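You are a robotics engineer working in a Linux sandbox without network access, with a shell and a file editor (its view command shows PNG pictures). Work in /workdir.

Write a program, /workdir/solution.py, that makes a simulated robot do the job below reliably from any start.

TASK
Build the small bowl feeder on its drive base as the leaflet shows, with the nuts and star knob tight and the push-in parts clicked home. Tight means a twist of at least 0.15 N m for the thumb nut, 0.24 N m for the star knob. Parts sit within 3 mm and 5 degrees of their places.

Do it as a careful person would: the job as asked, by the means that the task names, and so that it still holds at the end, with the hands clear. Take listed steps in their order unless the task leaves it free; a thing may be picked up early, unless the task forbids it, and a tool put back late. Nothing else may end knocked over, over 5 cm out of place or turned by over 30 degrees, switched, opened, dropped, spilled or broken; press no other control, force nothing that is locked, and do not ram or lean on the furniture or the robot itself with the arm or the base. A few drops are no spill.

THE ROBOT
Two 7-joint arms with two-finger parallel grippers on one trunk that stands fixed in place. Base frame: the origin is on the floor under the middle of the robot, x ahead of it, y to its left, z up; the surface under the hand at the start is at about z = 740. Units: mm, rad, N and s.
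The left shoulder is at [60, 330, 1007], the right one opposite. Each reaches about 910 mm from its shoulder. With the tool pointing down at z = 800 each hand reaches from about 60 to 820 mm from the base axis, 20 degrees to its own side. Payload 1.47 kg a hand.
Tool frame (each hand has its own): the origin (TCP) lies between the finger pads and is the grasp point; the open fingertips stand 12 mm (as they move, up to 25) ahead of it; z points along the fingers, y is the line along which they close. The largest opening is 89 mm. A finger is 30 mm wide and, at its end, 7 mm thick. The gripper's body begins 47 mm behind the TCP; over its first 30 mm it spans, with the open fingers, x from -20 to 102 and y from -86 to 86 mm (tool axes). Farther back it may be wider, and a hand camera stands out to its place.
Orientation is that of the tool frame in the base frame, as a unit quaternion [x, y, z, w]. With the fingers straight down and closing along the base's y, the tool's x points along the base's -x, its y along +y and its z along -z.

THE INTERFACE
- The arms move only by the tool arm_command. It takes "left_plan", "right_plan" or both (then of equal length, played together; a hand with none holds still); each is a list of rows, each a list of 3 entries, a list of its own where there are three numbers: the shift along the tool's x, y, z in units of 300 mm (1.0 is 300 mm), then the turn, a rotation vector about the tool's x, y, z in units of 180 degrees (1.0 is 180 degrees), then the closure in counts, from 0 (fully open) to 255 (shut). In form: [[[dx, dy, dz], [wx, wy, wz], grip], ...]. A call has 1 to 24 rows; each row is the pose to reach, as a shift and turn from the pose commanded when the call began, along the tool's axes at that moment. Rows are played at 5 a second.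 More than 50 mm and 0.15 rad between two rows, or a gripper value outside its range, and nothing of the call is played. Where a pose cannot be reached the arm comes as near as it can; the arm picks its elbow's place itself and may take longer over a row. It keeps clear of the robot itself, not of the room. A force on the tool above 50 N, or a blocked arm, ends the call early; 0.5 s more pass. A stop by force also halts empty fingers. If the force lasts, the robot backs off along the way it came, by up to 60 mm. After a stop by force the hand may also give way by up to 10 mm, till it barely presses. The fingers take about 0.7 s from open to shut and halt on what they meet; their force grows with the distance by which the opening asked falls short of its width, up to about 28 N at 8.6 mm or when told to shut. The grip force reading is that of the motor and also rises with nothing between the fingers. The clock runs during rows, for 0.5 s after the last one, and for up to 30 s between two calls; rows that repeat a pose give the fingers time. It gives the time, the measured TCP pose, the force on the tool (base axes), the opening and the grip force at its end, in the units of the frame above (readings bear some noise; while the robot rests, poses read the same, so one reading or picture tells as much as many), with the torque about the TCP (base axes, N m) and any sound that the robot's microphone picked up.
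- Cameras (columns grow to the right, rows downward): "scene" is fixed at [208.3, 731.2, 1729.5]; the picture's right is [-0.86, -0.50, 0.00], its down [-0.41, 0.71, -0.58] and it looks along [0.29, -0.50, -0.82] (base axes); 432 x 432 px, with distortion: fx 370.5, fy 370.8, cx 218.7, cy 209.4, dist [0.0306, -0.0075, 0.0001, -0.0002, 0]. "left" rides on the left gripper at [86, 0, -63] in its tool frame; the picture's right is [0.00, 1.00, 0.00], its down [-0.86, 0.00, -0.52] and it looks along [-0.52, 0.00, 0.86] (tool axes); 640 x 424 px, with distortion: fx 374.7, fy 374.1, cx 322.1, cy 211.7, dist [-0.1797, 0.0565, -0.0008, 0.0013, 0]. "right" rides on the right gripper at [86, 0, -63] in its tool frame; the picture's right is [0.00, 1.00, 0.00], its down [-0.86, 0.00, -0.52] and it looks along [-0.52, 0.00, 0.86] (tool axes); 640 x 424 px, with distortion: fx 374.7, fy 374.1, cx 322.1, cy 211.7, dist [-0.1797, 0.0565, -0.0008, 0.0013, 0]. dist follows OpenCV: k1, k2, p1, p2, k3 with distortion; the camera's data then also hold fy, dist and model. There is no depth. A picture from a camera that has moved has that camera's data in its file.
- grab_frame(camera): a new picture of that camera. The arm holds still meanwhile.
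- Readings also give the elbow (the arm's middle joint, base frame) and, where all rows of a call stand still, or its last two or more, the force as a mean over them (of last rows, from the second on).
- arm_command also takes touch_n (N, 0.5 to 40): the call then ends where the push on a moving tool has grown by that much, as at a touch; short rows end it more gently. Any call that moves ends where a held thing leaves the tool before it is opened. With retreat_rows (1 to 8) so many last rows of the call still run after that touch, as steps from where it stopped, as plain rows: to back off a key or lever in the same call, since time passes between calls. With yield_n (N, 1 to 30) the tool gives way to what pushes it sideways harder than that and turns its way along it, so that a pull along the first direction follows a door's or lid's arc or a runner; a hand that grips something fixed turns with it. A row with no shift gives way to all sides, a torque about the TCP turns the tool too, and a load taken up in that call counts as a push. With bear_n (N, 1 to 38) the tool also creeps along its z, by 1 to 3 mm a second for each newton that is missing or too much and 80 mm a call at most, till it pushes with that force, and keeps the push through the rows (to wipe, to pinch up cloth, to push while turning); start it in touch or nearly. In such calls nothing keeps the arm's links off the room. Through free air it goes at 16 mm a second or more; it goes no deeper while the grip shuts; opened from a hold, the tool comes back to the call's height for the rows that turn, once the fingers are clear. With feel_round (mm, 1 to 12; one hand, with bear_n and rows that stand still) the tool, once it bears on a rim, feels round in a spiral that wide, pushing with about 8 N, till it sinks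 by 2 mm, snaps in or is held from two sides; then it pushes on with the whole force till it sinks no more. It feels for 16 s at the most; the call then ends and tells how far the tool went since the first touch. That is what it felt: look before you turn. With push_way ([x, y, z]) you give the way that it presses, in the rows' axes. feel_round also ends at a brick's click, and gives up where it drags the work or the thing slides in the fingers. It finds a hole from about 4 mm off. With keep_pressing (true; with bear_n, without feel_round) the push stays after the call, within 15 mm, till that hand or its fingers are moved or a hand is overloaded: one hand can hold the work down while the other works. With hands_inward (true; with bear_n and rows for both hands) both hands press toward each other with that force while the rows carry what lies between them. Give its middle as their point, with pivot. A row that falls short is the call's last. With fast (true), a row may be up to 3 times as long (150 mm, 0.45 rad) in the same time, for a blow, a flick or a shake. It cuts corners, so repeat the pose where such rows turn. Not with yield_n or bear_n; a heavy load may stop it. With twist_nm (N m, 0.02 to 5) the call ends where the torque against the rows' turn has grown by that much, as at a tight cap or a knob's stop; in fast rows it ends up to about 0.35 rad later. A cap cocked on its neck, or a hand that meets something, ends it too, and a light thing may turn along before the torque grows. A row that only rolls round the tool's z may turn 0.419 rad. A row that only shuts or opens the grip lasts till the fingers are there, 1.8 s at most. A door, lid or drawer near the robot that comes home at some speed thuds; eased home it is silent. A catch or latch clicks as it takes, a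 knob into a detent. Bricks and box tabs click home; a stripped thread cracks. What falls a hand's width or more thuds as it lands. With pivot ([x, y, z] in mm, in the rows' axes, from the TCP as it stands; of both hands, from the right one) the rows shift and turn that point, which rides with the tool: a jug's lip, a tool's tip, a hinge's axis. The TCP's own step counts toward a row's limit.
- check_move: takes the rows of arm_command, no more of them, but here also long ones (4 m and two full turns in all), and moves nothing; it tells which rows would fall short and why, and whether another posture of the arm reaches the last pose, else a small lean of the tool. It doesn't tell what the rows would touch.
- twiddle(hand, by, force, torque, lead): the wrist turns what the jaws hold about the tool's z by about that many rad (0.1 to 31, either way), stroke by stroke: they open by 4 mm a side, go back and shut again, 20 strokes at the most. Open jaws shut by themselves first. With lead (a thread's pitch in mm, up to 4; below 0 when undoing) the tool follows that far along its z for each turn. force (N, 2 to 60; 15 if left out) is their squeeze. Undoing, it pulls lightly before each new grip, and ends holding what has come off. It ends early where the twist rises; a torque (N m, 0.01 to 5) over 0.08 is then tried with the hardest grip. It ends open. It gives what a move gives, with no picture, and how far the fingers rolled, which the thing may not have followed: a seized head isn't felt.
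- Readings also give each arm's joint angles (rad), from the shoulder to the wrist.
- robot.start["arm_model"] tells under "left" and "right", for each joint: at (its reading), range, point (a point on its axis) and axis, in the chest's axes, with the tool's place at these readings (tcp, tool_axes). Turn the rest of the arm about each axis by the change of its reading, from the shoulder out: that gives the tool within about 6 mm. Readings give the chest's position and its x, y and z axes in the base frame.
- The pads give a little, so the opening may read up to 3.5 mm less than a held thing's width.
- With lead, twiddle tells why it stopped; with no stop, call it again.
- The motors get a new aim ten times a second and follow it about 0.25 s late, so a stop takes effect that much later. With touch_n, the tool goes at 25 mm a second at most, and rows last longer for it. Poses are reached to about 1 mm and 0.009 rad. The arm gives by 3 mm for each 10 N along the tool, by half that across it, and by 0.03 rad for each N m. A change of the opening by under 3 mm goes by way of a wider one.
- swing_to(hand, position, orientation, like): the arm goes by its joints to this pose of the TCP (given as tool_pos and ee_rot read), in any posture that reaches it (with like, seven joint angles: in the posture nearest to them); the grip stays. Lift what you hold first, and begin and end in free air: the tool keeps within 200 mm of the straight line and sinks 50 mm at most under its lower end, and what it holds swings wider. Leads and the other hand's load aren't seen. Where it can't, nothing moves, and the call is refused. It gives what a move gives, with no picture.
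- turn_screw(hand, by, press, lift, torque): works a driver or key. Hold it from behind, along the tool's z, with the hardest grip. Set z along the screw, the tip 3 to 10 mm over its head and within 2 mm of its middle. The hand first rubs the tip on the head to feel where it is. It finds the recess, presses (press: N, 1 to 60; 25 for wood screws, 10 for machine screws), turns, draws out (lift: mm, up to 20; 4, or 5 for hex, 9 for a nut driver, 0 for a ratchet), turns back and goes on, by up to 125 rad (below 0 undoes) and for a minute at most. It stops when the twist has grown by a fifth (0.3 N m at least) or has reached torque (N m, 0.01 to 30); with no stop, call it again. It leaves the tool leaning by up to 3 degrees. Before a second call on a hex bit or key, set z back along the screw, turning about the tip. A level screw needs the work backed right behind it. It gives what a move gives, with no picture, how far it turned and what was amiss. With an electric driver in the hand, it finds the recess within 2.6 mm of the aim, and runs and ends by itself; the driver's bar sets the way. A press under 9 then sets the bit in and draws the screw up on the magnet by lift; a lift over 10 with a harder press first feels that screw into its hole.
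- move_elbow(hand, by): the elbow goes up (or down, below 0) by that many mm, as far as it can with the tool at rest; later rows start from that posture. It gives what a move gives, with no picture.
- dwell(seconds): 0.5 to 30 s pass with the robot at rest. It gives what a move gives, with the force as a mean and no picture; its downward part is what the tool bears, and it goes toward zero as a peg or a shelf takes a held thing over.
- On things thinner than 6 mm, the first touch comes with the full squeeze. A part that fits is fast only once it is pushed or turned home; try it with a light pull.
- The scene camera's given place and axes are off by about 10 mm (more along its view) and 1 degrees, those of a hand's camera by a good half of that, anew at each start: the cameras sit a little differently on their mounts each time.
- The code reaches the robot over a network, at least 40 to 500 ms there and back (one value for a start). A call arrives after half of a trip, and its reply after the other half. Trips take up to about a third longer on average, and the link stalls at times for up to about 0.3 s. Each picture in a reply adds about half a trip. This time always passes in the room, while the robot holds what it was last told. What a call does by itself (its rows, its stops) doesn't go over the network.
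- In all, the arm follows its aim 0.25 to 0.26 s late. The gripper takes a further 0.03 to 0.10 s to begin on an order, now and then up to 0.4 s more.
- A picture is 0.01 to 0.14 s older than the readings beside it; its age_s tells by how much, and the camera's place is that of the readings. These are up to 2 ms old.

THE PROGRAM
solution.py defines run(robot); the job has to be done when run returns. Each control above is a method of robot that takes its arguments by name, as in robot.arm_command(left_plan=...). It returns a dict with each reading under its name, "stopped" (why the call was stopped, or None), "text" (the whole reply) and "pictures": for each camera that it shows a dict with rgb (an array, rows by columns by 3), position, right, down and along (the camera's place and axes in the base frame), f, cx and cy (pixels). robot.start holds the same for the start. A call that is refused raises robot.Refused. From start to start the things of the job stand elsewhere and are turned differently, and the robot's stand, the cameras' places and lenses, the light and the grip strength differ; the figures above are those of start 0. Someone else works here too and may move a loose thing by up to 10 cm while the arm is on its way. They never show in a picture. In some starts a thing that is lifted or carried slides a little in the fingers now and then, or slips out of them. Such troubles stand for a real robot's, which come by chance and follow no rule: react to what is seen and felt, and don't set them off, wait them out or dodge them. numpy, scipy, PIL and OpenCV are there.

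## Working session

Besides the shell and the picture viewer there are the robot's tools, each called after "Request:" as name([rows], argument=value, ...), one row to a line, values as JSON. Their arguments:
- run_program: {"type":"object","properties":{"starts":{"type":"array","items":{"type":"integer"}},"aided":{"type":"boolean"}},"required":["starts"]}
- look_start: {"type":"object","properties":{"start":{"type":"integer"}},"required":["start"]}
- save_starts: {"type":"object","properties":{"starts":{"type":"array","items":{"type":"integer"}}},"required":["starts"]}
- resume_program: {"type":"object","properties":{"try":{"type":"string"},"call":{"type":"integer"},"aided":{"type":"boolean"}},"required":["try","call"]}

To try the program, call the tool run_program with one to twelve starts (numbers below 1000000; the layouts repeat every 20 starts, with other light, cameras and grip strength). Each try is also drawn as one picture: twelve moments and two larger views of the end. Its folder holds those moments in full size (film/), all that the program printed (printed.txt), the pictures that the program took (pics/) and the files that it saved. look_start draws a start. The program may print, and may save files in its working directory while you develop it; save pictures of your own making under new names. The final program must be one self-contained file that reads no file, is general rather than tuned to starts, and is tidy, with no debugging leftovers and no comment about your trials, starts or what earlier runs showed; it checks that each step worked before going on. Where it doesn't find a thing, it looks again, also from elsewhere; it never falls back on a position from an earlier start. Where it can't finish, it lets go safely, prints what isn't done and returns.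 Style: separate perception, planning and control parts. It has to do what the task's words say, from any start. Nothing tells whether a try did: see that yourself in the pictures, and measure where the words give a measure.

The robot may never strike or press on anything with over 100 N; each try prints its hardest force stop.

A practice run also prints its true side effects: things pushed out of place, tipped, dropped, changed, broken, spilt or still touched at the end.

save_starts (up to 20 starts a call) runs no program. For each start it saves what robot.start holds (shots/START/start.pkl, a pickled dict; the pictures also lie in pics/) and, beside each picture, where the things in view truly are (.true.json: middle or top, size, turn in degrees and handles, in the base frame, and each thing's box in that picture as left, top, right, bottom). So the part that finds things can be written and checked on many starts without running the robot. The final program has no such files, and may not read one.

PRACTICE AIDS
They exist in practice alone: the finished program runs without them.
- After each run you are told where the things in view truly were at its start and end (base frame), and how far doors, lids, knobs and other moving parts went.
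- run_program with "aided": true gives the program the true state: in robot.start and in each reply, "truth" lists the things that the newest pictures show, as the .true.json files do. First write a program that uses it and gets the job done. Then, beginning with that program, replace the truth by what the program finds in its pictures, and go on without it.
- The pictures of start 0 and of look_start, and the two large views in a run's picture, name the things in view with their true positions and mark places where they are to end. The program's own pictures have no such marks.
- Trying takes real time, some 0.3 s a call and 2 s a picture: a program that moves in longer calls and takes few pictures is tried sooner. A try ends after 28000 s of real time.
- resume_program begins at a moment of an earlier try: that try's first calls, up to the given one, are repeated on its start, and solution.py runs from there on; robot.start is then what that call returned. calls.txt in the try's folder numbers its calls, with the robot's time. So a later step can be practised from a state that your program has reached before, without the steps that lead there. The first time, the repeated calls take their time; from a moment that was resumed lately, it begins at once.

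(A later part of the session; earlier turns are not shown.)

Request:
run_program(starts=[57,45,49,51,52,54,55,56,39,68,21,22])

```text
start 57: the program ran to its end; ended at 2131 s after 681 calls; force stops 0; side effects: none; picture: runs/023_start57/film.png
truly, at the start (base frame, mm): magnet coil middle [433.0, 22.0, 768.0], turned -118.0 degrees; leaf spring pack middle [582.0, 164.0, 788.0], turned -172.0 degrees; leaf spring pack middle [479.0, -57.0, 788.0], turned 66.0 degrees; leaf spring pack middle [676.0, 258.0, 788.0], turned -140.0 degrees; armature plate middle [444.0, 241.0, 773.0], turned 4.0 degrees; feeder bowl middle [643.0, 407.0, 767.0], turned -106.0 degrees; centre cone middle [440.0, -383.0, 746.0], turned 8.0 degrees; feed rail middle [519.0, -503.0, 748.0], turned 1.0 degrees; square post middle [715.0, -420.0, 834.0], turned -90.0 degrees; level switch middle [634.0, -271.0, 762.0], turned -34.0 degrees; thumb nut middle [455.0, -280.0, 747.0], turned 136.0 degrees; thumb nut middle [516.0, -297.0, 747.0], turned 15.0 degrees; thumb nut middle [542.0, -415.0, 747.0], turned 60.0 degrees; star knob middle [423.0, -131.0, 755.0], turned -10.0 degrees; rail pillar middle [715.0, -300.0, 833.0], turned -90.0 degrees; rail pillar middle [715.0, -360.0, 833.0], turned -90.0 degrees
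truly, at the end (base frame, mm): leaf spring pack middle [604.0, 50.0, 828.0], turned 29.0 degrees; feeder bowl middle [627.0, 6.0, 915.0], turned -89.0 degrees; centre cone middle [629.0, 6.0, 904.0], turned 47.0 degrees; feed rail middle [546.0, -115.0, 925.0], turned -90.0 degrees; square post middle [665.0, -100.0, 842.0], turned -90.0 degrees; level switch middle [665.0, -74.0, 932.0], turned -89.0 degrees; star knob middle [630.0, 5.0, 924.0], turned 2.0 degrees; rail pillar middle [539.0, -80.0, 841.0], turned -68.0 degrees; rail pillar middle [539.0, -150.0, 841.0], turned -68.0 degrees; rail sensor middle [537.0, -115.0, 940.0], turned 90.0 degrees; plug-in relay middle [688.0, -165.0, 804.0], turned 90.0 degrees; fuse carrier middle [644.0, -165.0, 799.0], turned 152.0 degrees; speed knob middle [598.0, -165.0, 795.0], turned 46.0 degrees
502 spring pack: the spring pack slipped out of the fingers; trying again
   found [605.7 140.6  -0. ] tilt 0 yaw -153 
2131 The feeder is built.
calls 681 pics 100 real 3232 cpu 266

start 45: the program ran to its end; ended at 2085 s after 611 calls; force stops 0; side effects: bf pillar0 is still touched; picture: runs/023_start45/film.png
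truly, at the start (base frame, mm): magnet coil middle [459.0, 240.0, 768.0], turned 173.0 degrees; leaf spring pack middle [633.0, 165.0, 788.0], turned -168.0 degrees; leaf spring pack middle [249.0, 302.0, 788.0], turned 57.0 degrees; leaf spring pack middle [298.0, 194.0, 788.0], turned 5.0 degrees; armature plate middle [351.0, 516.0, 773.0], turned 5.0 degrees; feeder bowl middle [544.0, 447.0, 767.0], turned -117.0 degrees; centre cone middle [285.0, -56.0, 746.0], turned -147.0 degrees; feed rail middle [776.0, -137.0, 748.0], turned 85.0 degrees; square post middle [565.0, -320.0, 834.0], turned -90.0 degrees; level switch middle [338.0, -287.0, 762.0], turned -86.0 degrees; thumb nut middle [480.0, -222.0, 747.0], turned -96.0 degrees; thumb nut middle [400.0, -442.0, 747.0], turned 11.0 degrees; thumb nut middle [265.0, -239.0, 747.0], turned 133.0 degrees; star knob middle [311.0, -456.0, 755.0], turned 46.0 degrees; rail pillar middle [565.0, -200.0, 833.0], turned -90.0 degrees; rail pillar middle [565.0, -260.0, 833.0], turned -90.0 degrees
truly, at the end (base frame, mm): magnet coil middle [480.0, 106.0, 808.0], turned 164.0 degrees; leaf spring pack middle [532.0, 105.0, 828.0], turned -90.0 degrees; leaf spring pack middle [454.0, 60.0, 828.0], turned 149.0 degrees; leaf spring pack middle [454.0, 150.0, 828.0], turned 29.0 degrees; armature plate middle [490.0, 109.0, 889.0], turned -89.0 degrees; feeder bowl middle [478.0, 105.0, 915.0], turned -88.0 degrees; centre cone middle [480.0, 105.0, 904.0], turned -115.0 degrees; feed rail middle [776.0, -137.0, 748.0], turned 85.0 degrees; square post middle [565.0, -320.0, 834.0], turned -90.0 degrees; level switch middle [338.0, -287.0, 762.0], turned -86.0 degrees; thumb nut middle [460.0, 154.0, 871.0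], turned 126.0 degrees; star knob middle [480.0, 105.0, 924.0], turned 51.0 degrees; rail pillar middle [171.0, -54.0, 748.0], turned -153.0 degrees; rail pillar middle [565.0, -260.0, 833.0], turned -90.0 degrees; rail sensor middle [391.0, -116.0, 755.0], turned -46.0 degrees; plug-in relay middle [538.0, -65.0, 804.0], turned -90.0 degrees
473 spring pack: the spring pack slipped out of the fingers; trying again
   found [320.3 174.8  -0. ] tilt 0 yaw 103 
1591 rail pillar: the rail pillar slipped out of the fingers; trying again
   found [483.9 236.6 266.5] tilt 136 yaw 115 
1661 rail pillar: the rail pillar is not where it was; trying again
   found [484.5 234.  263.4] tilt 136 yaw 114 LOST
2069 Stopping: the rail pillar is nowhere to be seen.
2085 Not fitted: rail pillar, rail pillar, feed rail, rail sensor, square post, level switch.
calls 611 pics 105 real 3597 cpu 604

start 49: the program ran to its end; ended at 1919 s after 643 calls; force stops 0; side effects: none; picture: runs/023_start49/film.png
truly, at the start (base frame, mm): magnet coil middle [524.0, 149.0, 768.0], turned -31.0 degrees; leaf spring pack middle [349.0, 149.0, 788.0], turned 173.0 degrees; leaf spring pack middle [324.0, 3.0, 788.0], turned 80.0 degrees; leaf spring pack middle [427.0, 88.0, 788.0], turned 170.0 degrees; armature plate middle [338.0, 328.0, 773.0], turned 60.0 degrees; feeder bowl middle [551.0, 370.0, 767.0], turned 173.0 degrees; centre cone middle [627.0, -271.0, 746.0], turned -122.0 degrees; feed rail middle [382.0, -488.0, 748.0], turned 162.0 degrees; square post middle [565.0, -470.0, 834.0], turned -90.0 degrees; level switch middle [414.0, -306.0, 762.0], turned -57.0 degrees; thumb nut middle [697.0, -377.0, 747.0], turned -2.0 degrees; thumb nut middle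 [328.0, -571.0, 747.0], turned 148.0 degrees; thumb nut middle [600.0, -392.0, 747.0], turned 77.0 degrees; star knob middle [283.0, -270.0, 755.0], turned 62.0 degrees; rail pillar middle [565.0, -350.0, 833.0], turned -90.0 degrees; rail pillar middle [565.0, -410.0, 833.0], turned -90.0 degrees
truly, at the end (base frame, mm): magnet coil middle [480.0, -45.0, 808.0], turned -53.0 degrees; leaf spring pack middle [453.0, -90.0, 828.0], turned 149.0 degrees; leaf spring pack middle [532.0, -45.0, 828.0], turned -90.0 degrees; armature plate middle [471.0, -38.0, 889.0], turned 30.0 degrees; feeder bowl middle [477.0, -45.0, 915.0], turned -90.0 degrees; centre cone middle [480.0, -46.0, 904.0], turned -96.0 degrees; feed rail middle [396.0, -164.0, 925.0], turned -90.0 degrees; square post middle [515.0, -150.0, 842.0], turned -90.0 degrees; level switch middle [515.0, -123.0, 931.0], turned -90.0 degrees; star knob middle [479.0, -45.0, 924.0], turned 58.0 degrees; rail pillar middle [389.0, -130.0, 841.0], turned -56.0 degrees; rail pillar middle [389.0, -200.0, 841.0], turned -56.0 degrees; rail sensor middle [388.0, -164.0, 941.0], turned 90.0 degrees; plug-in relay middle [538.0, -215.0, 804.0], turned 90.0 degrees; fuse carrier middle [493.0, -214.0, 799.0], turned -87.0 degrees; speed knob middle [448.0, -215.0, 795.0], turned -112.0 degrees
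1919 The feeder is built.
calls 643 pics 93 real 3030 cpu 232

start 51: the program ran to its end; ended at 5344 s after 1733 calls; force stops 0; side effects: none; picture: runs/023_start51/film.png
truly, at the start (base frame, mm): magnet coil middle [634.0, 238.0, 768.0], turned 32.0 degrees; leaf spring pack middle [380.0, 233.0, 788.0], turned 3.0 degrees; leaf spring pack middle [265.0, 115.0, 788.0], turned -153.0 degrees; leaf spring pack middle [563.0, 229.0, 788.0], turned -106.0 degrees; armature plate middle [318.0, 399.0, 773.0], turned -43.0 degrees; feeder bowl middle [531.0, 443.0, 767.0], turned 137.0 degrees; centre cone middle [687.0, -291.0, 746.0], turned -116.0 degrees; feed rail middle [473.0, -450.0, 748.0], turned -85.0 degrees; square post middle [565.0, -320.0, 834.0], turned -90.0 degrees; level switch middle [652.0, 1.0, 762.0], turned 32.0 degrees; thumb nut middle [446.0, -116.0, 747.0], turned 101.0 degrees; thumb nut middle [349.0, -278.0, 747.0], turned 130.0 degrees; thumb nut middle [647.0, -428.0, 747.0], turned 124.0 degrees; star knob middle [459.0, -306.0, 755.0], turned -101.0 degrees; rail pillar middle [565.0, -200.0, 833.0], turned -90.0 degrees; rail pillar middle [565.0, -260.0, 833.0], turned -90.0 degrees
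truly, at the end (base frame, mm): magnet coil middle [480.0, 105.0, 808.0], turned 11.0 degrees; leaf spring pack middle [455.0, 151.0, 828.0], turned 29.0 degrees; leaf spring pack middle [454.0, 60.0, 828.0], turned 150.0 degrees; leaf spring pack middle [532.0, 105.0, 828.0], turned -91.0 degrees; armature plate middle [490.0, 109.0, 889.0], turned -90.0 degrees; feeder bowl middle [531.0, 443.0, 767.0], turned 137.0 degrees; centre cone middle [687.0, -291.0, 746.0], turned -116.0 degrees; feed rail middle [473.0, -450.0, 748.0], turned -85.0 degrees; square post middle [565.0, -320.0, 834.0], turned -90.0 degrees; level switch middle [652.0, 1.0, 762.0], turned 32.0 degrees; thumb nut middle [532.0, 98.0, 871.0], turned 111.0 degrees; thumb nut middle [460.0, 154.0, 871.0], turned 154.0 degrees; thumb nut middle [676.0, -401.0, 750.0], turned 93.0 degrees; star knob middle [459.0, -306.0, 755.0], turned -101.0 degrees; rail pillar middle [565.0, -200.0, 833.0], turned -90.0 degrees; rail pillar middle [565.0, -260.0, 833.0], turned -90.0 degrees
235 fuse: the fuse slipped out of the fingers; trying again
   found [ 556.9 -134.     8.5] tilt 89 yaw -97 
431 relay: the relay slipped out of the fingers; trying again
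   found [347.   -4.7   0. ] tilt 0 yaw -53 
674 spring pack: the spring pack slipped out of the fingers; trying again
   found [333.6 103.2  -0. ] tilt 0 yaw -173 
1037 thumb nut: the fingers shut to 0 mm, which does not fit the thumb nut; trying again
1047 thumb nut: the thumb nut is not where it was; trying again
   found [ 307.  -192.6   -0. ] tilt 0 yaw -0 
1310 thumb nut: the thumb nut slipped out of the fingers; trying again
   found [ 678.9 -398.     2.3] tilt 21 yaw -46 
1395 thumb nut: the thumb nut lies the other way round; trying again
1407 thumb nut: the thumb nut is not where it was; trying again
   found [ 673.9 -403.    20.1] tilt 156 yaw -154 
1485 thumb nut: the thumb nut is not where it was; trying again
   found [ 673.5 -402.9   20. ] tilt 155 yaw -154 
1871 thumb nut: the thumb nut is not where it was; trying again
   found [ 673.3 -403.2   19.7] tilt 153 yaw -154 
2233 thumb nut: the thumb nut is not where it was; trying again
   found [ 673.4 -403.    20.1] tilt 155 yaw -154 
2631 thumb nut: the thumb nut is not where it was; trying again
   found [ 673.4 -403.1   19.6] tilt 153 yaw -154 
3020 thumb nut: the thumb nut is not where it was; trying again
   found [ 673.4 -403.2   19.6] tilt 154 yaw -154 
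3409 thumb nut: the thumb nut is not where it was; trying again
   found [ 672.9 -403.6   19.7] tilt 149 yaw -155 
3798 thumb nut: the thumb nut is not where it was; trying again
   found [ 673.4 -403.2   19.6] tilt 153 yaw -154 
4151 thumb nut: the thumb nut is not where it was; trying again
   found [ 673.3 -403.1   19.8] tilt 154 yaw -154 
4545 thumb nut: the thumb nut is not where it was; trying again
   found [ 673.4 -403.2   19.9] tilt 155 yaw -154 
4941 thumb nut: the thumb nut is not where it was; trying again
   found [ 673.3 -403.1   20. ] tilt 154 yaw -154 
5339 thumb nut: the thumb nut is not where it was; trying again
5339 Stopping: the thumb nut could not be fitted.
5344 Not fitted: thumb nut, feeder bowl, centre cone, star knob, rail pillar, rail pillar, feed rail, rail sensor, square post, level switch.
calls 1733 pics 395 real 7101 cpu 1920

start 52: the program ran to its end; ended at 1815 s after 627 calls; force stops 0; side effects: none; picture: runs/023_start52/film.png
truly, at the start (base frame, mm): magnet coil middle [598.0, 145.0, 768.0], turned 94.0 degrees; leaf spring pack middle [536.0, 81.0, 788.0], turned 84.0 degrees; leaf spring pack middle [485.0, 135.0, 788.0], turned -118.0 degrees; leaf spring pack middle [295.0, 28.0, 788.0], turned 28.0 degrees; feeder bowl middle [535.0, 303.0, 767.0], turned -40.0 degrees; centre cone middle [509.0, -555.0, 746.0], turned -133.0 degrees; feed rail middle [480.0, -386.0, 748.0], turned -88.0 degrees; square post middle [565.0, -470.0, 834.0], turned -90.0 degrees; level switch middle [663.0, -460.0, 762.0], turned -81.0 degrees; thumb nut middle [329.0, -181.0, 747.0], turned 132.0 degrees; thumb nut middle [612.0, -176.0, 747.0], turned -138.0 degrees; thumb nut middle [370.0, -403.0,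 747.0], turned 80.0 degrees; star knob middle [388.0, -456.0, 755.0], turned -157.0 degrees; rail pillar middle [565.0, -350.0, 833.0], turned -90.0 degrees; rail pillar middle [565.0, -410.0, 833.0], turned -90.0 degrees; rail sensor middle [248.0, -457.0, 755.0], turned 166.0 degrees
truly, at the end (base frame, mm): leaf spring pack middle [532.0, -45.0, 828.0], turned -91.0 degrees; armature plate middle [490.0, -41.0, 889.0], turned -90.0 degrees; feeder bowl middle [478.0, -44.0, 915.0], turned -90.0 degrees; centre cone middle [480.0, -44.0, 904.0], turned -69.0 degrees; feed rail middle [396.0, -164.0, 925.0], turned -90.0 degrees; square post middle [515.0, -150.0, 842.0], turned -90.0 degrees; level switch middle [516.0, -123.0, 932.0], turned -91.0 degrees; star knob middle [480.0, -44.0, 924.0], turned -112.0 degrees; rail pillar middle [389.0, -130.0, 841.0], turned -54.0 degrees; rail pillar middle [389.0, -200.0, 841.0], turned -54.0 degrees; rail sensor middle [387.0, -164.0, 940.0], turned -90.0 degrees; plug-in relay middle [538.0, -215.0, 804.0], turned 90.0 degrees; fuse carrier middle [494.0, -215.0, 799.0], turned 148.0 degrees; speed knob middle [448.0, -215.0, 795.0], turned 133.0 degrees
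1815 The feeder is built.
calls 627 pics 95 real 2895 cpu 229

start 54: the program ran to its end; ended at 2289 s after 836 calls; force stops 0; side effects: none; picture: runs/023_start54/film.png
truly, at the start (base frame, mm): magnet coil middle [657.0, 136.0, 768.0], turned 162.0 degrees; leaf spring pack middle [323.0, 111.0, 788.0], turned -94.0 degrees; leaf spring pack middle [492.0, 153.0, 788.0], turned 176.0 degrees; leaf spring pack middle [679.0, -24.0, 788.0], turned -82.0 degrees; armature plate middle [361.0, 274.0, 773.0], turned -68.0 degrees; feeder bowl middle [551.0, 359.0, 767.0], turned 105.0 degrees; centre cone middle [519.0, -368.0, 746.0], turned -146.0 degrees; feed rail middle [474.0, -488.0, 748.0], turned -94.0 degrees; square post middle [615.0, -470.0, 834.0], turned -90.0 degrees; level switch middle [761.0, -521.0, 762.0], turned 67.0 degrees; thumb nut middle [388.0, -276.0, 747.0], turned 95.0 degrees; thumb nut middle [376.0, -160.0, 747.0], turned 165.0 degrees; thumb nut middle [416.0, -527.0, 747.0], turned 63.0 degrees; star knob middle [308.0, -373.0, 755.0], turned -47.0 degrees; rail pillar middle [615.0, -350.0, 833.0], turned -90.0 degrees; rail pillar middle [615.0, -410.0, 833.0], turned -90.0 degrees
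truly, at the end (base frame, mm): magnet coil middle [530.0, -45.0, 808.0], turned 148.0 degrees; leaf spring pack middle [504.0, -90.0, 828.0], turned 149.0 degrees; leaf spring pack middle [505.0, 0.0, 828.0], turned 29.0 degrees; leaf spring pack middle [582.0, -45.0, 828.0], turned -90.0 degrees; armature plate middle [540.0, -41.0, 889.0], turned -89.0 degrees; feeder bowl middle [528.0, -45.0, 915.0], turned -90.0 degrees; centre cone middle [531.0, -44.0, 904.0], turned -103.0 degrees; feed rail middle [446.0, -165.0, 925.0], turned -90.0 degrees; square post middle [565.0, -150.0, 842.0], turned -90.0 degrees; level switch middle [564.0, -123.0, 932.0], turned -89.0 degrees; thumb nut middle [510.0, 4.0, 871.0], turned 100.0 degrees; star knob middle [530.0, -45.0, 924.0], turned -59.0 degrees; rail pillar middle [439.0, -130.0, 841.0], turned -64.0 degrees; rail pillar middle [439.0, -200.0, 841.0], turned -64.0 degrees; rail sensor middle [437.0, -165.0, 940.0], turned -90.0 degrees; plug-in relay middle [588.0, -215.0, 804.0], turned 90.0 degrees
253 relay: the relay is not where it was; trying again
   found [ 348.5 -133.6    0. ] tilt 0 yaw -34 
300 relay: the relay slipped out of the fingers; trying again
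   found [ 458.7 -279.2    0. ] tilt 0 yaw -13 
460 spring pack: the spring pack slipped out of the fingers; trying again
   found [663.5 -69.3  10.7] tilt 90 yaw -115 
558 spring pack: the spring pack slipped out of the fingers; trying again
   found [638.4 -55.8  11.6] tilt 90 yaw -102 
   found [597.6 130.3  11.5] tilt 90 yaw -60 
1558 feeder bowl: the feeder bowl slipped out of the fingers; trying again
   found [603.5 116.5   6.4] tilt 5 yaw -23 
2289 The feeder is built.
calls 836 pics 140 real 3521 cpu 431

start 55: the program ran to its end; ended at 1884 s after 717 calls; force stops 0; side effects: none; picture: runs/023_start55/film.png
truly, at the start (base frame, mm): magnet coil middle [686.0, 188.0, 768.0], turned -66.0 degrees; leaf spring pack middle [384.0, 242.0, 788.0], turned 82.0 degrees; leaf spring pack middle [639.0, 339.0, 788.0], turned -38.0 degrees; leaf spring pack middle [342.0, 182.0, 788.0], turned 98.0 degrees; armature plate middle [386.0, 360.0, 773.0], turned -173.0 degrees; feeder bowl middle [575.0, 556.0, 767.0], turned -147.0 degrees; centre cone middle [334.0, -23.0, 746.0], turned -176.0 degrees; feed rail middle [809.0, -122.0, 748.0], turned -76.0 degrees; square post middle [615.0, -270.0, 834.0], turned -90.0 degrees; level switch middle [411.0, -241.0, 762.0], turned 151.0 degrees; thumb nut middle [531.0, -121.0, 747.0], turned 146.0 degrees; thumb nut middle [391.0, -91.0, 747.0], turned -101.0 degrees; thumb nut middle [343.0, -155.0, 747.0], turned 111.0 degrees; star knob middle [327.0, -384.0, 755.0], turned 27.0 degrees; rail pillar middle [615.0, -150.0, 833.0], turned -90.0 degrees; rail pillar middle [615.0, -210.0, 833.0], turned -90.0 degrees
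truly, at the end (base frame, mm): magnet coil middle [530.0, 156.0, 808.0], turned -74.0 degrees; leaf spring pack middle [504.0, 200.0, 828.0], turned 29.0 degrees; leaf spring pack middle [582.0, 155.0, 828.0], turned -90.0 degrees; leaf spring pack middle [504.0, 110.0, 828.0], turned 149.0 degrees; armature plate middle [528.0, 144.0, 889.0], turned 151.0 degrees; feeder bowl middle [528.0, 155.0, 915.0], turned -89.0 degrees; centre cone middle [530.0, 154.0, 904.0], turned -164.0 degrees; feed rail middle [446.0, 36.0, 925.0], turned -90.0 degrees; square post middle [565.0, 50.0, 842.0], turned -90.0 degrees; level switch middle [564.0, 77.0, 932.0], turned -89.0 degrees; thumb nut middle [582.0, 149.0, 871.0], turned 179.0 degrees; thumb nut middle [498.0, 114.0, 871.0], turned 101.0 degrees; star knob middle [530.0, 155.0, 924.0], turned 62.0 degrees; rail pillar middle [439.0, 70.0, 841.0], turned -64.0 degrees; rail pillar middle [439.0, 0.0, 841.0], turned -65.0 degrees; rail sensor middle [437.0, 36.0, 940.0], turned -90.0 degrees
1219 centre cone: the fingers shut to 0 mm, which does not fit the centre cone; trying again
1232 centre cone: the centre cone is not where it was; trying again
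   found [337.7  37.5   0. ] tilt 0 yaw -0 
1884 The feeder is built.
calls 717 pics 101 real 2989 cpu 243

start 56: the program ran to its end; ended at 2033 s after 848 calls; force stops 0; side effects: none; picture: runs/023_start56/film.png
truly, at the start (base frame, mm): magnet coil middle [561.0, 162.0, 768.0], turned -58.0 degrees; leaf spring pack middle [421.0, 164.0, 788.0], turned -91.0 degrees; leaf spring pack middle [430.0, 113.0, 788.0], turned 88.0 degrees; leaf spring pack middle [635.0, -1.0, 788.0], turned -41.0 degrees; armature plate middle [321.0, 423.0, 773.0], turned 131.0 degrees; feeder bowl middle [529.0, 393.0, 767.0], turned 93.0 degrees; centre cone middle [317.0, -214.0, 746.0], turned 89.0 degrees; feed rail middle [701.0, -373.0, 748.0], turned -49.0 degrees; square post middle [565.0, -420.0, 834.0], turned -90.0 degrees; level switch middle [391.0, -448.0, 762.0], turned 142.0 degrees; thumb nut middle [505.0, -219.0, 747.0], turned -86.0 degrees; thumb nut middle [298.0, -443.0, 747.0], turned 109.0 degrees; thumb nut middle [670.0, -173.0, 747.0], turned -5.0 degrees; star knob middle [338.0, -72.0, 755.0], turned -76.0 degrees; rail pillar middle [565.0, -300.0, 833.0], turned -90.0 degrees; rail pillar middle [565.0, -360.0, 833.0], turned -90.0 degrees
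truly, at the end (base frame, mm): leaf spring pack middle [454.0, -40.0, 828.0], turned 150.0 degrees; feeder bowl middle [477.0, 4.0, 915.0], turned -89.0 degrees; centre cone middle [481.0, 4.0, 904.0], turned 110.0 degrees; feed rail middle [396.0, -114.0, 925.0], turned -90.0 degrees; square post middle [515.0, -100.0, 842.0], turned -90.0 degrees; star knob middle [480.0, 4.0, 924.0], turned -54.0 degrees; rail pillar middle [389.0, -80.0, 841.0], turned -55.0 degrees; rail pillar middle [389.0, -150.0, 841.0], turned -56.0 degrees; rail sensor middle [387.0, -114.0, 940.0], turned -90.0 degrees; plug-in relay middle [538.0, -165.0, 804.0], turned 90.0 degrees; fuse carrier middle [493.0, -165.0, 799.0], turned -110.0 degrees; speed knob middle [448.0, -165.0, 795.0], turned 156.0 degrees
163 speed knob: the fingers shut to 0 mm, which does not fit the speed knob; trying again
172 speed knob: the speed knob is not where it was; trying again
   found [ 369.3 -322.4    0. ] tilt 0 yaw -0 
614 spring pack: the spring pack did not find its seat; setting it down
   found [306.6 193.1  -0. ] tilt 0 yaw 150 
2033 The feeder is built.
calls 848 pics 110 real 3241 cpu 287

start 39: the program ran to its end; ended at 1933 s after 757 calls; force stops 0; side effects: none; picture: runs/023_start39/film.png
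truly, at the start (base frame, mm): magnet coil middle [666.0, 19.0, 768.0], turned -136.0 degrees; leaf spring pack middle [394.0, 134.0, 788.0], turned 154.0 degrees; leaf spring pack middle [319.0, 154.0, 788.0], turned -114.0 degrees; leaf spring pack middle [596.0, 126.0, 788.0], turned 163.0 degrees; armature plate middle [359.0, 262.0, 773.0], turned -164.0 degrees; feeder bowl middle [595.0, 367.0, 767.0], turned 45.0 degrees; centre cone middle [623.0, -487.0, 746.0], turned 42.0 degrees; feed rail middle [440.0, -390.0, 748.0], turned 72.0 degrees; square post middle [615.0, -420.0, 834.0], turned -90.0 degrees; level switch middle [358.0, 30.0, 762.0], turned 3.0 degrees; thumb nut middle [511.0, -588.0, 747.0], turned 39.0 degrees; thumb nut middle [701.0, -418.0, 747.0], turned -155.0 degrees; thumb nut middle [460.0, -270.0, 747.0], turned -163.0 degrees; star knob middle [403.0, -234.0, 755.0], turned 169.0 degrees; rail pillar middle [615.0, -300.0, 833.0], turned -90.0 degrees; rail pillar middle [615.0, -360.0, 833.0], turned -90.0 degrees
truly, at the end (base frame, mm): leaf spring pack middle [582.0, 5.0, 828.0], turned -90.0 degrees; armature plate middle [528.0, -5.0, 889.0], turned 151.0 degrees; feeder bowl middle [527.0, 6.0, 915.0], turned -89.0 degrees; centre cone middle [529.0, 6.0, 904.0], turned 104.0 degrees; feed rail middle [446.0, -115.0, 925.0], turned -90.0 degrees; square post middle [565.0, -100.0, 842.0], turned -90.0 degrees; level switch middle [565.0, -74.0, 932.0], turned -90.0 degrees; star knob middle [530.0, 6.0, 924.0], turned -177.0 degrees; rail pillar middle [439.0, -80.0, 841.0], turned -56.0 degrees; rail pillar middle [439.0, -150.0, 841.0], turned -56.0 degrees; rail sensor middle [437.0, -115.0, 940.0], turned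 90.0 degrees; plug-in relay middle [588.0, -165.0, 804.0], turned -90.0 degrees; fuse carrier middle [543.0, -164.0, 799.0], turned -125.0 degrees; speed knob middle [498.0, -165.0, 795.0], turned -106.0 degrees
385 relay: the relay did not find its seat; setting it down
644 armature plate: the armature plate slipped out of the fingers; trying again
   found [436.2 189.6   0. ] tilt 0 yaw -100 
1933 The feeder is built.
calls 757 pics 101 real 3072 cpu 240

start 68: the program ran to its end; ended at 2061 s after 666 calls; force stops 0; side effects: none; picture: runs/023_start68/film.png
truly, at the start (base frame, mm): magnet coil middle [383.0, 86.0, 768.0], turned -142.0 degrees; leaf spring pack middle [534.0, 492.0, 788.0], turned -102.0 degrees; leaf spring pack middle [406.0, -22.0, 788.0], turned -39.0 degrees; leaf spring pack middle [736.0, -45.0, 788.0], turned 90.0 degrees; armature plate middle [393.0, 349.0, 773.0], turned 30.0 degrees; feeder bowl middle [616.0, 300.0, 767.0], turned -19.0 degrees; centre cone middle [399.0, -255.0, 746.0], turned 105.0 degrees; feed rail middle [492.0, -387.0, 748.0], turned 12.0 degrees; square post middle [665.0, -370.0, 834.0], turned -90.0 degrees; level switch middle [419.0, -477.0, 762.0], turned 101.0 degrees; thumb nut middle [751.0, -142.0, 747.0], turned -17.0 degrees; thumb nut middle [573.0, -212.0, 747.0], turned 134.0 degrees; thumb nut middle [498.0, -450.0, 747.0], turned -113.0 degrees; star knob middle [386.0, -89.0, 755.0], turned -115.0 degrees; rail pillar middle [665.0, -250.0, 833.0], turned -90.0 degrees; rail pillar middle [665.0, -310.0, 833.0], turned -90.0 degrees
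truly, at the end (base frame, mm): magnet coil middle [581.0, 55.0, 808.0], turned -129.0 degrees; leaf spring pack middle [553.0, 11.0, 828.0], turned 149.0 degrees; leaf spring pack middle [554.0, 100.0, 828.0], turned 29.0 degrees; leaf spring pack middle [632.0, 55.0, 828.0], turned -90.0 degrees; armature plate middle [571.0, 62.0, 889.0], turned 30.0 degrees; feeder bowl middle [577.0, 55.0, 915.0], turned -89.0 degrees; centre cone middle [578.0, 56.0, 904.0], turned 124.0 degrees; feed rail middle [496.0, -65.0, 925.0], turned -90.0 degrees; square post middle [615.0, -50.0, 842.0], turned -90.0 degrees; level switch middle [615.0, -23.0, 931.0], turned -90.0 degrees; thumb nut middle [632.0, 49.0, 871.0], turned -22.0 degrees; thumb nut middle [548.0, 14.0, 871.0], turned -77.0 degrees; star knob middle [579.0, 55.0, 924.0], turned -118.0 degrees; rail pillar middle [489.0, -30.0, 841.0], turned -66.0 degrees; rail pillar middle [489.0, -100.0, 841.0], turned -65.0 degrees; rail sensor middle [487.0, -65.0, 940.0], turned 90.0 degrees
1907 level switch: the level switch is not where it was; trying again
   found [ 335.2 -393.9    0. ] tilt 0 yaw -67 
2061 The feeder is built.
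calls 666 pics 103 real 3123 cpu 273

start 21: the program ran to its end; ended at 1814 s after 669 calls; force stops 0; side effects: none; picture: runs/023_start21/film.png
truly, at the start (base frame, mm): magnet coil middle [529.0, 157.0, 768.0], turned -7.0 degrees; leaf spring pack middle [666.0, 134.0, 788.0], turned -88.0 degrees; leaf spring pack middle [436.0, -63.0, 788.0], turned -95.0 degrees; leaf spring pack middle [411.0, 118.0, 788.0], turned 61.0 degrees; armature plate middle [405.0, 349.0, 773.0], turned -73.0 degrees; feeder bowl middle [610.0, 300.0, 767.0], turned 76.0 degrees; centre cone middle [767.0, -299.0, 746.0], turned 44.0 degrees; feed rail middle [386.0, -188.0, 748.0], turned 55.0 degrees; square post middle [665.0, -420.0, 834.0], turned -90.0 degrees; level switch middle [804.0, -399.0, 762.0], turned -173.0 degrees; thumb nut middle [564.0, -216.0, 747.0], turned 134.0 degrees; thumb nut middle [548.0, -352.0, 747.0], turned 33.0 degrees; thumb nut middle [700.0, -137.0, 747.0], turned 154.0 degrees; star knob middle [491.0, -346.0, 755.0], turned 162.0 degrees; rail pillar middle [665.0, -300.0, 833.0], turned -90.0 degrees; rail pillar middle [665.0, -360.0, 833.0], turned -90.0 degrees
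truly, at the end (base frame, mm): magnet coil middle [580.0, 5.0, 808.0], turned -12.0 degrees; leaf spring pack middle [554.0, -40.0, 828.0], turned 149.0 degrees; leaf spring pack middle [554.0, 50.0, 828.0], turned 29.0 degrees; armature plate middle [590.0, 8.0, 889.0], turned -89.0 degrees; feeder bowl middle [578.0, 5.0, 915.0], turned -89.0 degrees; centre cone middle [580.0, 4.0, 904.0], turned 70.0 degrees; feed rail middle [496.0, -115.0, 925.0], turned -90.0 degrees; square post middle [615.0, -100.0, 842.0], turned -90.0 degrees; level switch middle [615.0, -73.0, 932.0], turned -90.0 degrees; star knob middle [580.0, 5.0, 924.0], turned 170.0 degrees; rail pillar middle [489.0, -80.0, 841.0], turned -62.0 degrees; rail pillar middle [489.0, -150.0, 841.0], turned -62.0 degrees; rail sensor middle [487.0, -115.0, 940.0], turned -90.0 degrees; plug-in relay middle [638.0, -165.0, 804.0], turned 90.0 degrees; fuse carrier middle [594.0, -165.0, 799.0], turned 165.0 degrees; speed knob middle [548.0, -165.0, 795.0], turned 49.0 degrees
1712 level switch: the level switch is not where it was; trying again
   found [ 795.9 -350.7    0. ] tilt 0 yaw -3 
1814 The feeder is built.
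calls 669 pics 99 real 2841 cpu 233

start 22: the program ran to its end; ended at 1796 s after 641 calls; force stops 0; side effects: none; picture: runs/023_start22/film.png
truly, at the start (base frame, mm): magnet coil middle [558.0, 214.0, 768.0], turned -38.0 degrees; leaf spring pack middle [263.0, 256.0, 788.0], turned -117.0 degrees; leaf spring pack middle [290.0, 69.0, 788.0], turned -165.0 degrees; leaf spring pack middle [371.0, 221.0, 788.0], turned -162.0 degrees; armature plate middle [307.0, 391.0, 773.0], turned -114.0 degrees; feeder bowl middle [524.0, 364.0, 767.0], turned 109.0 degrees; centre cone middle [283.0, -411.0, 746.0], turned -11.0 degrees; feed rail middle [437.0, -358.0, 748.0], turned 47.0 degrees; square post middle [565.0, -370.0, 834.0], turned -90.0 degrees; level switch middle [444.0, -230.0, 762.0], turned -63.0 degrees; thumb nut middle [313.0, -123.0, 747.0], turned 92.0 degrees; thumb nut middle [311.0, -194.0, 747.0], turned -133.0 degrees; thumb nut middle [698.0, -143.0, 747.0], turned -176.0 degrees; star knob middle [301.0, -494.0, 755.0], turned 55.0 degrees; rail pillar middle [565.0, -250.0, 833.0], turned -90.0 degrees; rail pillar middle [565.0, -310.0, 833.0], turned -90.0 degrees
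truly, at the end (base frame, mm): leaf spring pack middle [454.0, 10.0, 828.0], turned 149.0 degrees; armature plate middle [478.0, 45.0, 889.0], turned 151.0 degrees; feeder bowl middle [477.0, 55.0, 915.0], turned -89.0 degrees; feed rail middle [396.0, -65.0, 925.0], turned -90.0 degrees; square post middle [515.0, -50.0, 842.0], turned -90.0 degrees; level switch middle [514.0, -23.0, 932.0], turned -88.0 degrees; star knob middle [480.0, 55.0, 924.0], turned 119.0 degrees; rail pillar middle [389.0, -30.0, 841.0], turned -58.0 degrees; rail pillar middle [389.0, -100.0, 841.0], turned -58.0 degrees; rail sensor middle [387.0, -65.0, 940.0], turned 90.0 degrees; plug-in relay middle [538.0, -115.0, 804.0], turned -90.0 degrees; fuse carrier middle [493.0, -114.0, 799.0], turned 75.0 degrees; speed knob middle [448.0, -115.0, 795.0], turned 116.0 degrees
706 thumb nut: the thumb nut is not where it was; trying again
   found [ 253.  -171.1   -0. ] tilt 0 yaw 0 
1796 The feeder is built.
calls 641 pics 97 real 2920 cpu 254
```

```bash
cd /workdir; sed -n '/pick rail pillar/,$p' runs/023_start45/trace.txt | cut -c1-170 | head -50; head -1 runs/023_start45/trace.txt | cut -c1-80
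```

```text
 467  1570 pick rail pillar [ 565.2 -199.8    4. ] tilt 0 yaw 0 right cost 0.0 grip 0.0 lean 0 -> 0 to [388.4  20.1  12. ] tilt 0 yaw -135
 470  1579   confirm rail pillar pic 71 [-0.1 -0.  -0. ] 0.54
 473  1586   gripped 16.0
 474  1591    call arm_command None stopped in row 21 (right hand): the held thing left the tool; the commanded pose is now th 
 474  1591 ## rail pillar: the rail pillar slipped out of the fingers; trying again
 474  1591   relocate rail pillar pic 72 [386.   19.   55.3] tilt 0 yaw -135
 486  1620   check plate 0.59/131 coil 0.35/560 bowl 0.46/5618 cone 0.77/1131 pack 0.51/140 pack 0.64/242 pack 0.34/661 knob 0.70/549 nut 0.67/48 fuse 0.72/213 nut 0.00/0
 486  1620     identify rail pillar [401.6 110.5 142.7] tilt 83 yaw -71 0.34
 486  1620     identify rail pillar [402.6 110.2 142.5] tilt 78 yaw 128 0.34
 486  1620     identify rail pillar [486.8 179.  176.1] tilt 178 yaw 0 0.38
 486  1620     identify rail pillar [619.9 151.2 132.1] tilt 124 yaw 121 0.16
 486  1620     identify rail pillar [563.3 169.8 137.3] tilt 79 yaw 65 0.31
 486  1620     identify rail pillar [483.9 236.6 266.5] tilt 136 yaw 115 0.41
 486  1620   relocated rail pillar [483.9 236.6 266.5] tilt 136 yaw 115 pic 74 
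 486  1620 pick rail pillar [483.9 236.6 266.5] tilt 136 yaw 115 left cost 28.8 grip 1.6 lean -28 -> 30 to [448.  483.7   7.8] tilt 81 yaw -90
 490  1661 ## rail pillar: the rail pillar is not where it was; trying again
 490  1661   relocate rail pillar pic 76 [483.9 236.6 266.5] tilt 136 yaw 115
 501  1683   check plate 0.46/91 coil 0.29/274 bowl 0.46/6458 cone 0.76/1460 pack 0.37/375 pack 0.36/485 pack 0.48/235 nut 0.00/0 nut 0.78/42 nut 0.00/0 knob 0.36/1152 pi
 501  1683     identify rail pillar [469.6 182.8 177.9] tilt 178 yaw -180 0.12
 501  1683     identify rail pillar [379.2  41.1 169.7] tilt 93 yaw 142 0.21
 501  1683     identify rail pillar [349.3  56.1 193.4] tilt 97 yaw -34 0.19
 501  1683     identify rail pillar [466.4 193.  160.7] tilt 87 yaw -39 0.18
 501  1683     identify rail pillar [380.8  45.7 171.5] tilt 96 yaw 127 0.20
 508  1729   check plate 0.00/0 coil 0.22/58 bowl 0.48/8609 cone 0.70/1635 pack 0.36/228 pack 0.36/485 pack 0.47/211 nut 0.00/0 nut 0.78/42 nut 0.00/0 knob 0.33/1952 pill
 508  1729     identify rail pillar [438.  158.6  -0. ] tilt 0 yaw -0 0.10
 508  1729     identify rail pillar [502.2 171.9   0. ] tilt 0 yaw -0 0.16
 508  1729     identify rail pillar [479.2 179.2   0. ] tilt 0 yaw -0 0.17
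 508  1729     identify rail pillar [478.8 179.2  -0. ] tilt 0 yaw -0 0.17
 508  1729     identify rail pillar [549.6 117.8  -0. ] tilt 0 yaw 0 0.12
 539  1822   check plate 0.00/0 coil 0.22/58 bowl 0.50/8584 cone 0.71/1635 pack 0.36/228 pack 0.36/482 pack 0.47/211 nut 0.00/0 nut 0.78/42 nut 0.00/0 knob 0.42/1931 pill
 539  1822     identify rail pillar [429.1 155.    0. ] tilt 0 yaw 0 0.14
 539  1822     identify rail pillar [494.3 174.1  -0. ] tilt 0 yaw -0 0.20
 539  1822     identify rail pillar [500.8 171.4  -0. ] tilt 0 yaw -0 0.18
 539  1822     identify rail pillar [551.4  95.4   0. ] tilt 0 yaw 0 0.19
 539  1822     identify rail pillar [494.5 174.1   0. ] tilt 0 yaw -0 0.20
 576  1940   check plate 0.00/0 coil 0.22/58 bowl 0.50/8584 cone 0.71/1635 pack 0.36/228 pack 0.36/482 pack 0.47/211 nut 0.00/0 nut 0.78/42 nut 0.00/0 knob 0.42/1931 pill
 576  1940     identify rail pillar [428.2 154.4  -0. ] tilt 0 yaw 0 0.14
 576  1940     identify rail pillar [505.7 170.4  -0. ] tilt 0 yaw -0 0.19
 576  1940     identify rail pillar [551.3  95.5   0. ] tilt 0 yaw 0 0.19
 576  1940     identify rail pillar [505.1 170.5   0. ] tilt 0 yaw -0 0.19
 576  1940     identify rail pillar [551.3  88.2  -0. ] tilt 0 yaw -0 0.22
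 598  2011   check plate 0.00/0 coil 0.00/0 bowl 0.42/12505 cone 0.74/2277 pack 0.40/504 pack 0.22/79 pack 0.46/254 nut 0.00/0 nut 0.00/0 nut 0.00/0 knob 0.38/3016 pillar
 598  2011     identify rail pillar [430.4 156.7   0. ] tilt 0 yaw 0 0.20
 598  2011     identify rail pillar [520.9 167.3 177.1] tilt 178 yaw 0 0.19
 598  2011     identify rail pillar [501.7 173.2   0. ] tilt 0 yaw -0 0.26
 598  2011     identify rail pillar [552.9  99.1   0. ] tilt 0 yaw 0 0.19
 598  2011     identify rail pillar [505.7 171.2   0. ] tilt 0 yaw 0 0.22
 610  2069     identify rail pillar [461.  189.1  -0. ] tilt 0 yaw 0 0.25
 610  2069   relocated rail pillar [484.5 234.  263.4] tilt 136 yaw 114 pic 105 LOST
 610  2069 ## Stopping: the rail pillar is nowhere to be seen.
  53   126 survey [ 208. -604.  932.  704.] base 0.38 leaflet 0.92 plate 0.69 co
```

View /workdir/runs/023_start45/film.png

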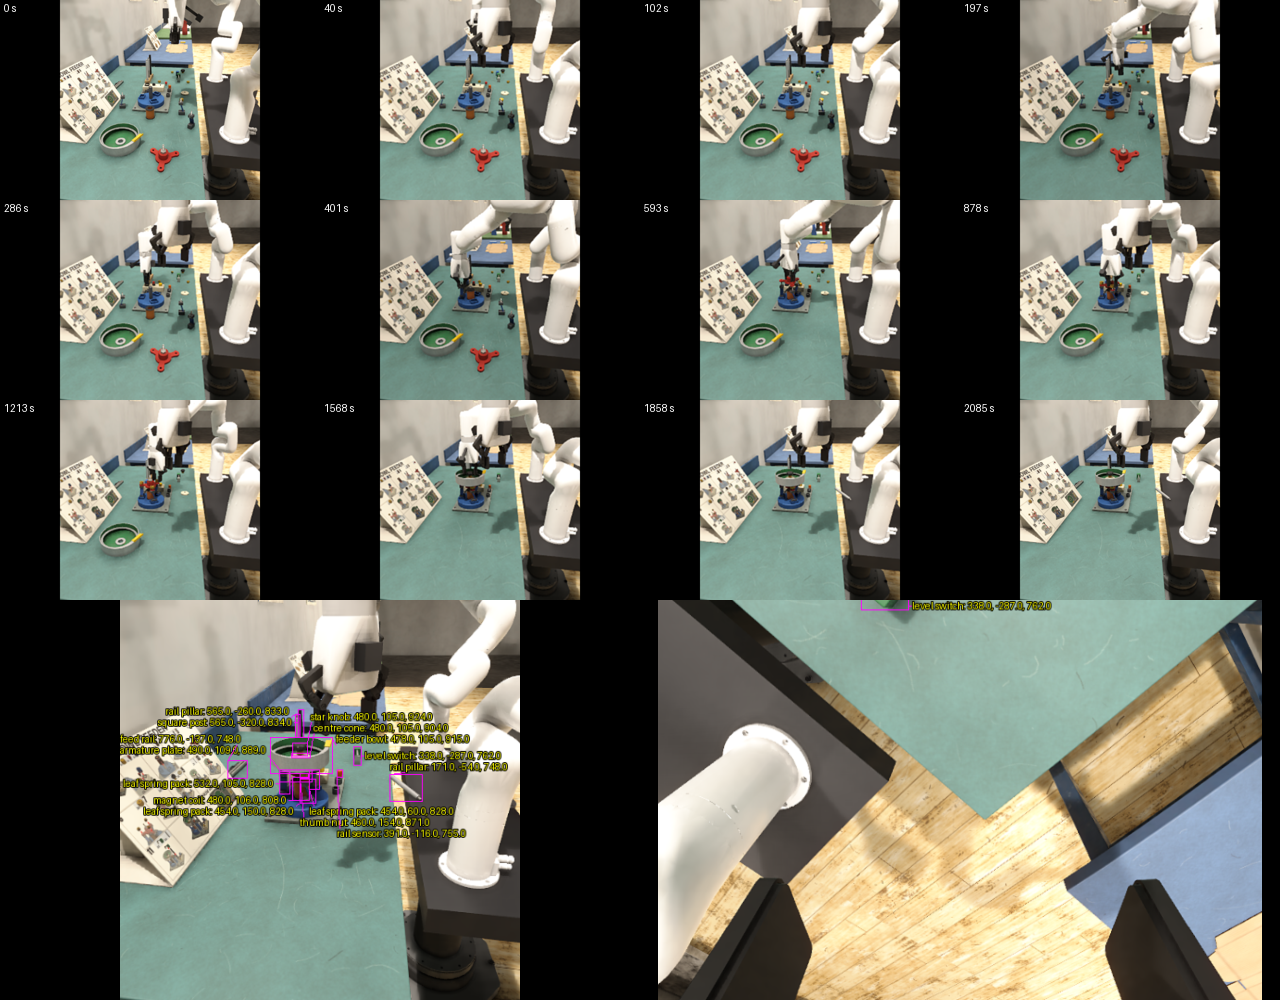

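```bash
cd /workdir; ls; wc -l src/*.py; ls runs | tail -15
```

```text
dev
pics
runs
shots
solution.py
src
start0
v
    87 src/00_head.py
   104 src/10_solids.py
   122 src/20_kit.py
    75 src/22_leaflet.py
    25 src/25_gripper.py
   159 src/30_views.py
   202 src/35_edges.py
   233 src/40_search.py
   101 src/50_kinematics.py
   171 src/55_clearance.py
   215 src/60_grasps.py
   217 src/70_hand.py
   174 src/80_bench.py
   313 src/85_builder.py
  2198 total
022_start48
022_start50
022_start53
023_start21
023_start22
023_start39
023_start45
023_start49
023_start51
023_start52
023_start54
023_start55
023_start56
023_start57
023_start68
```

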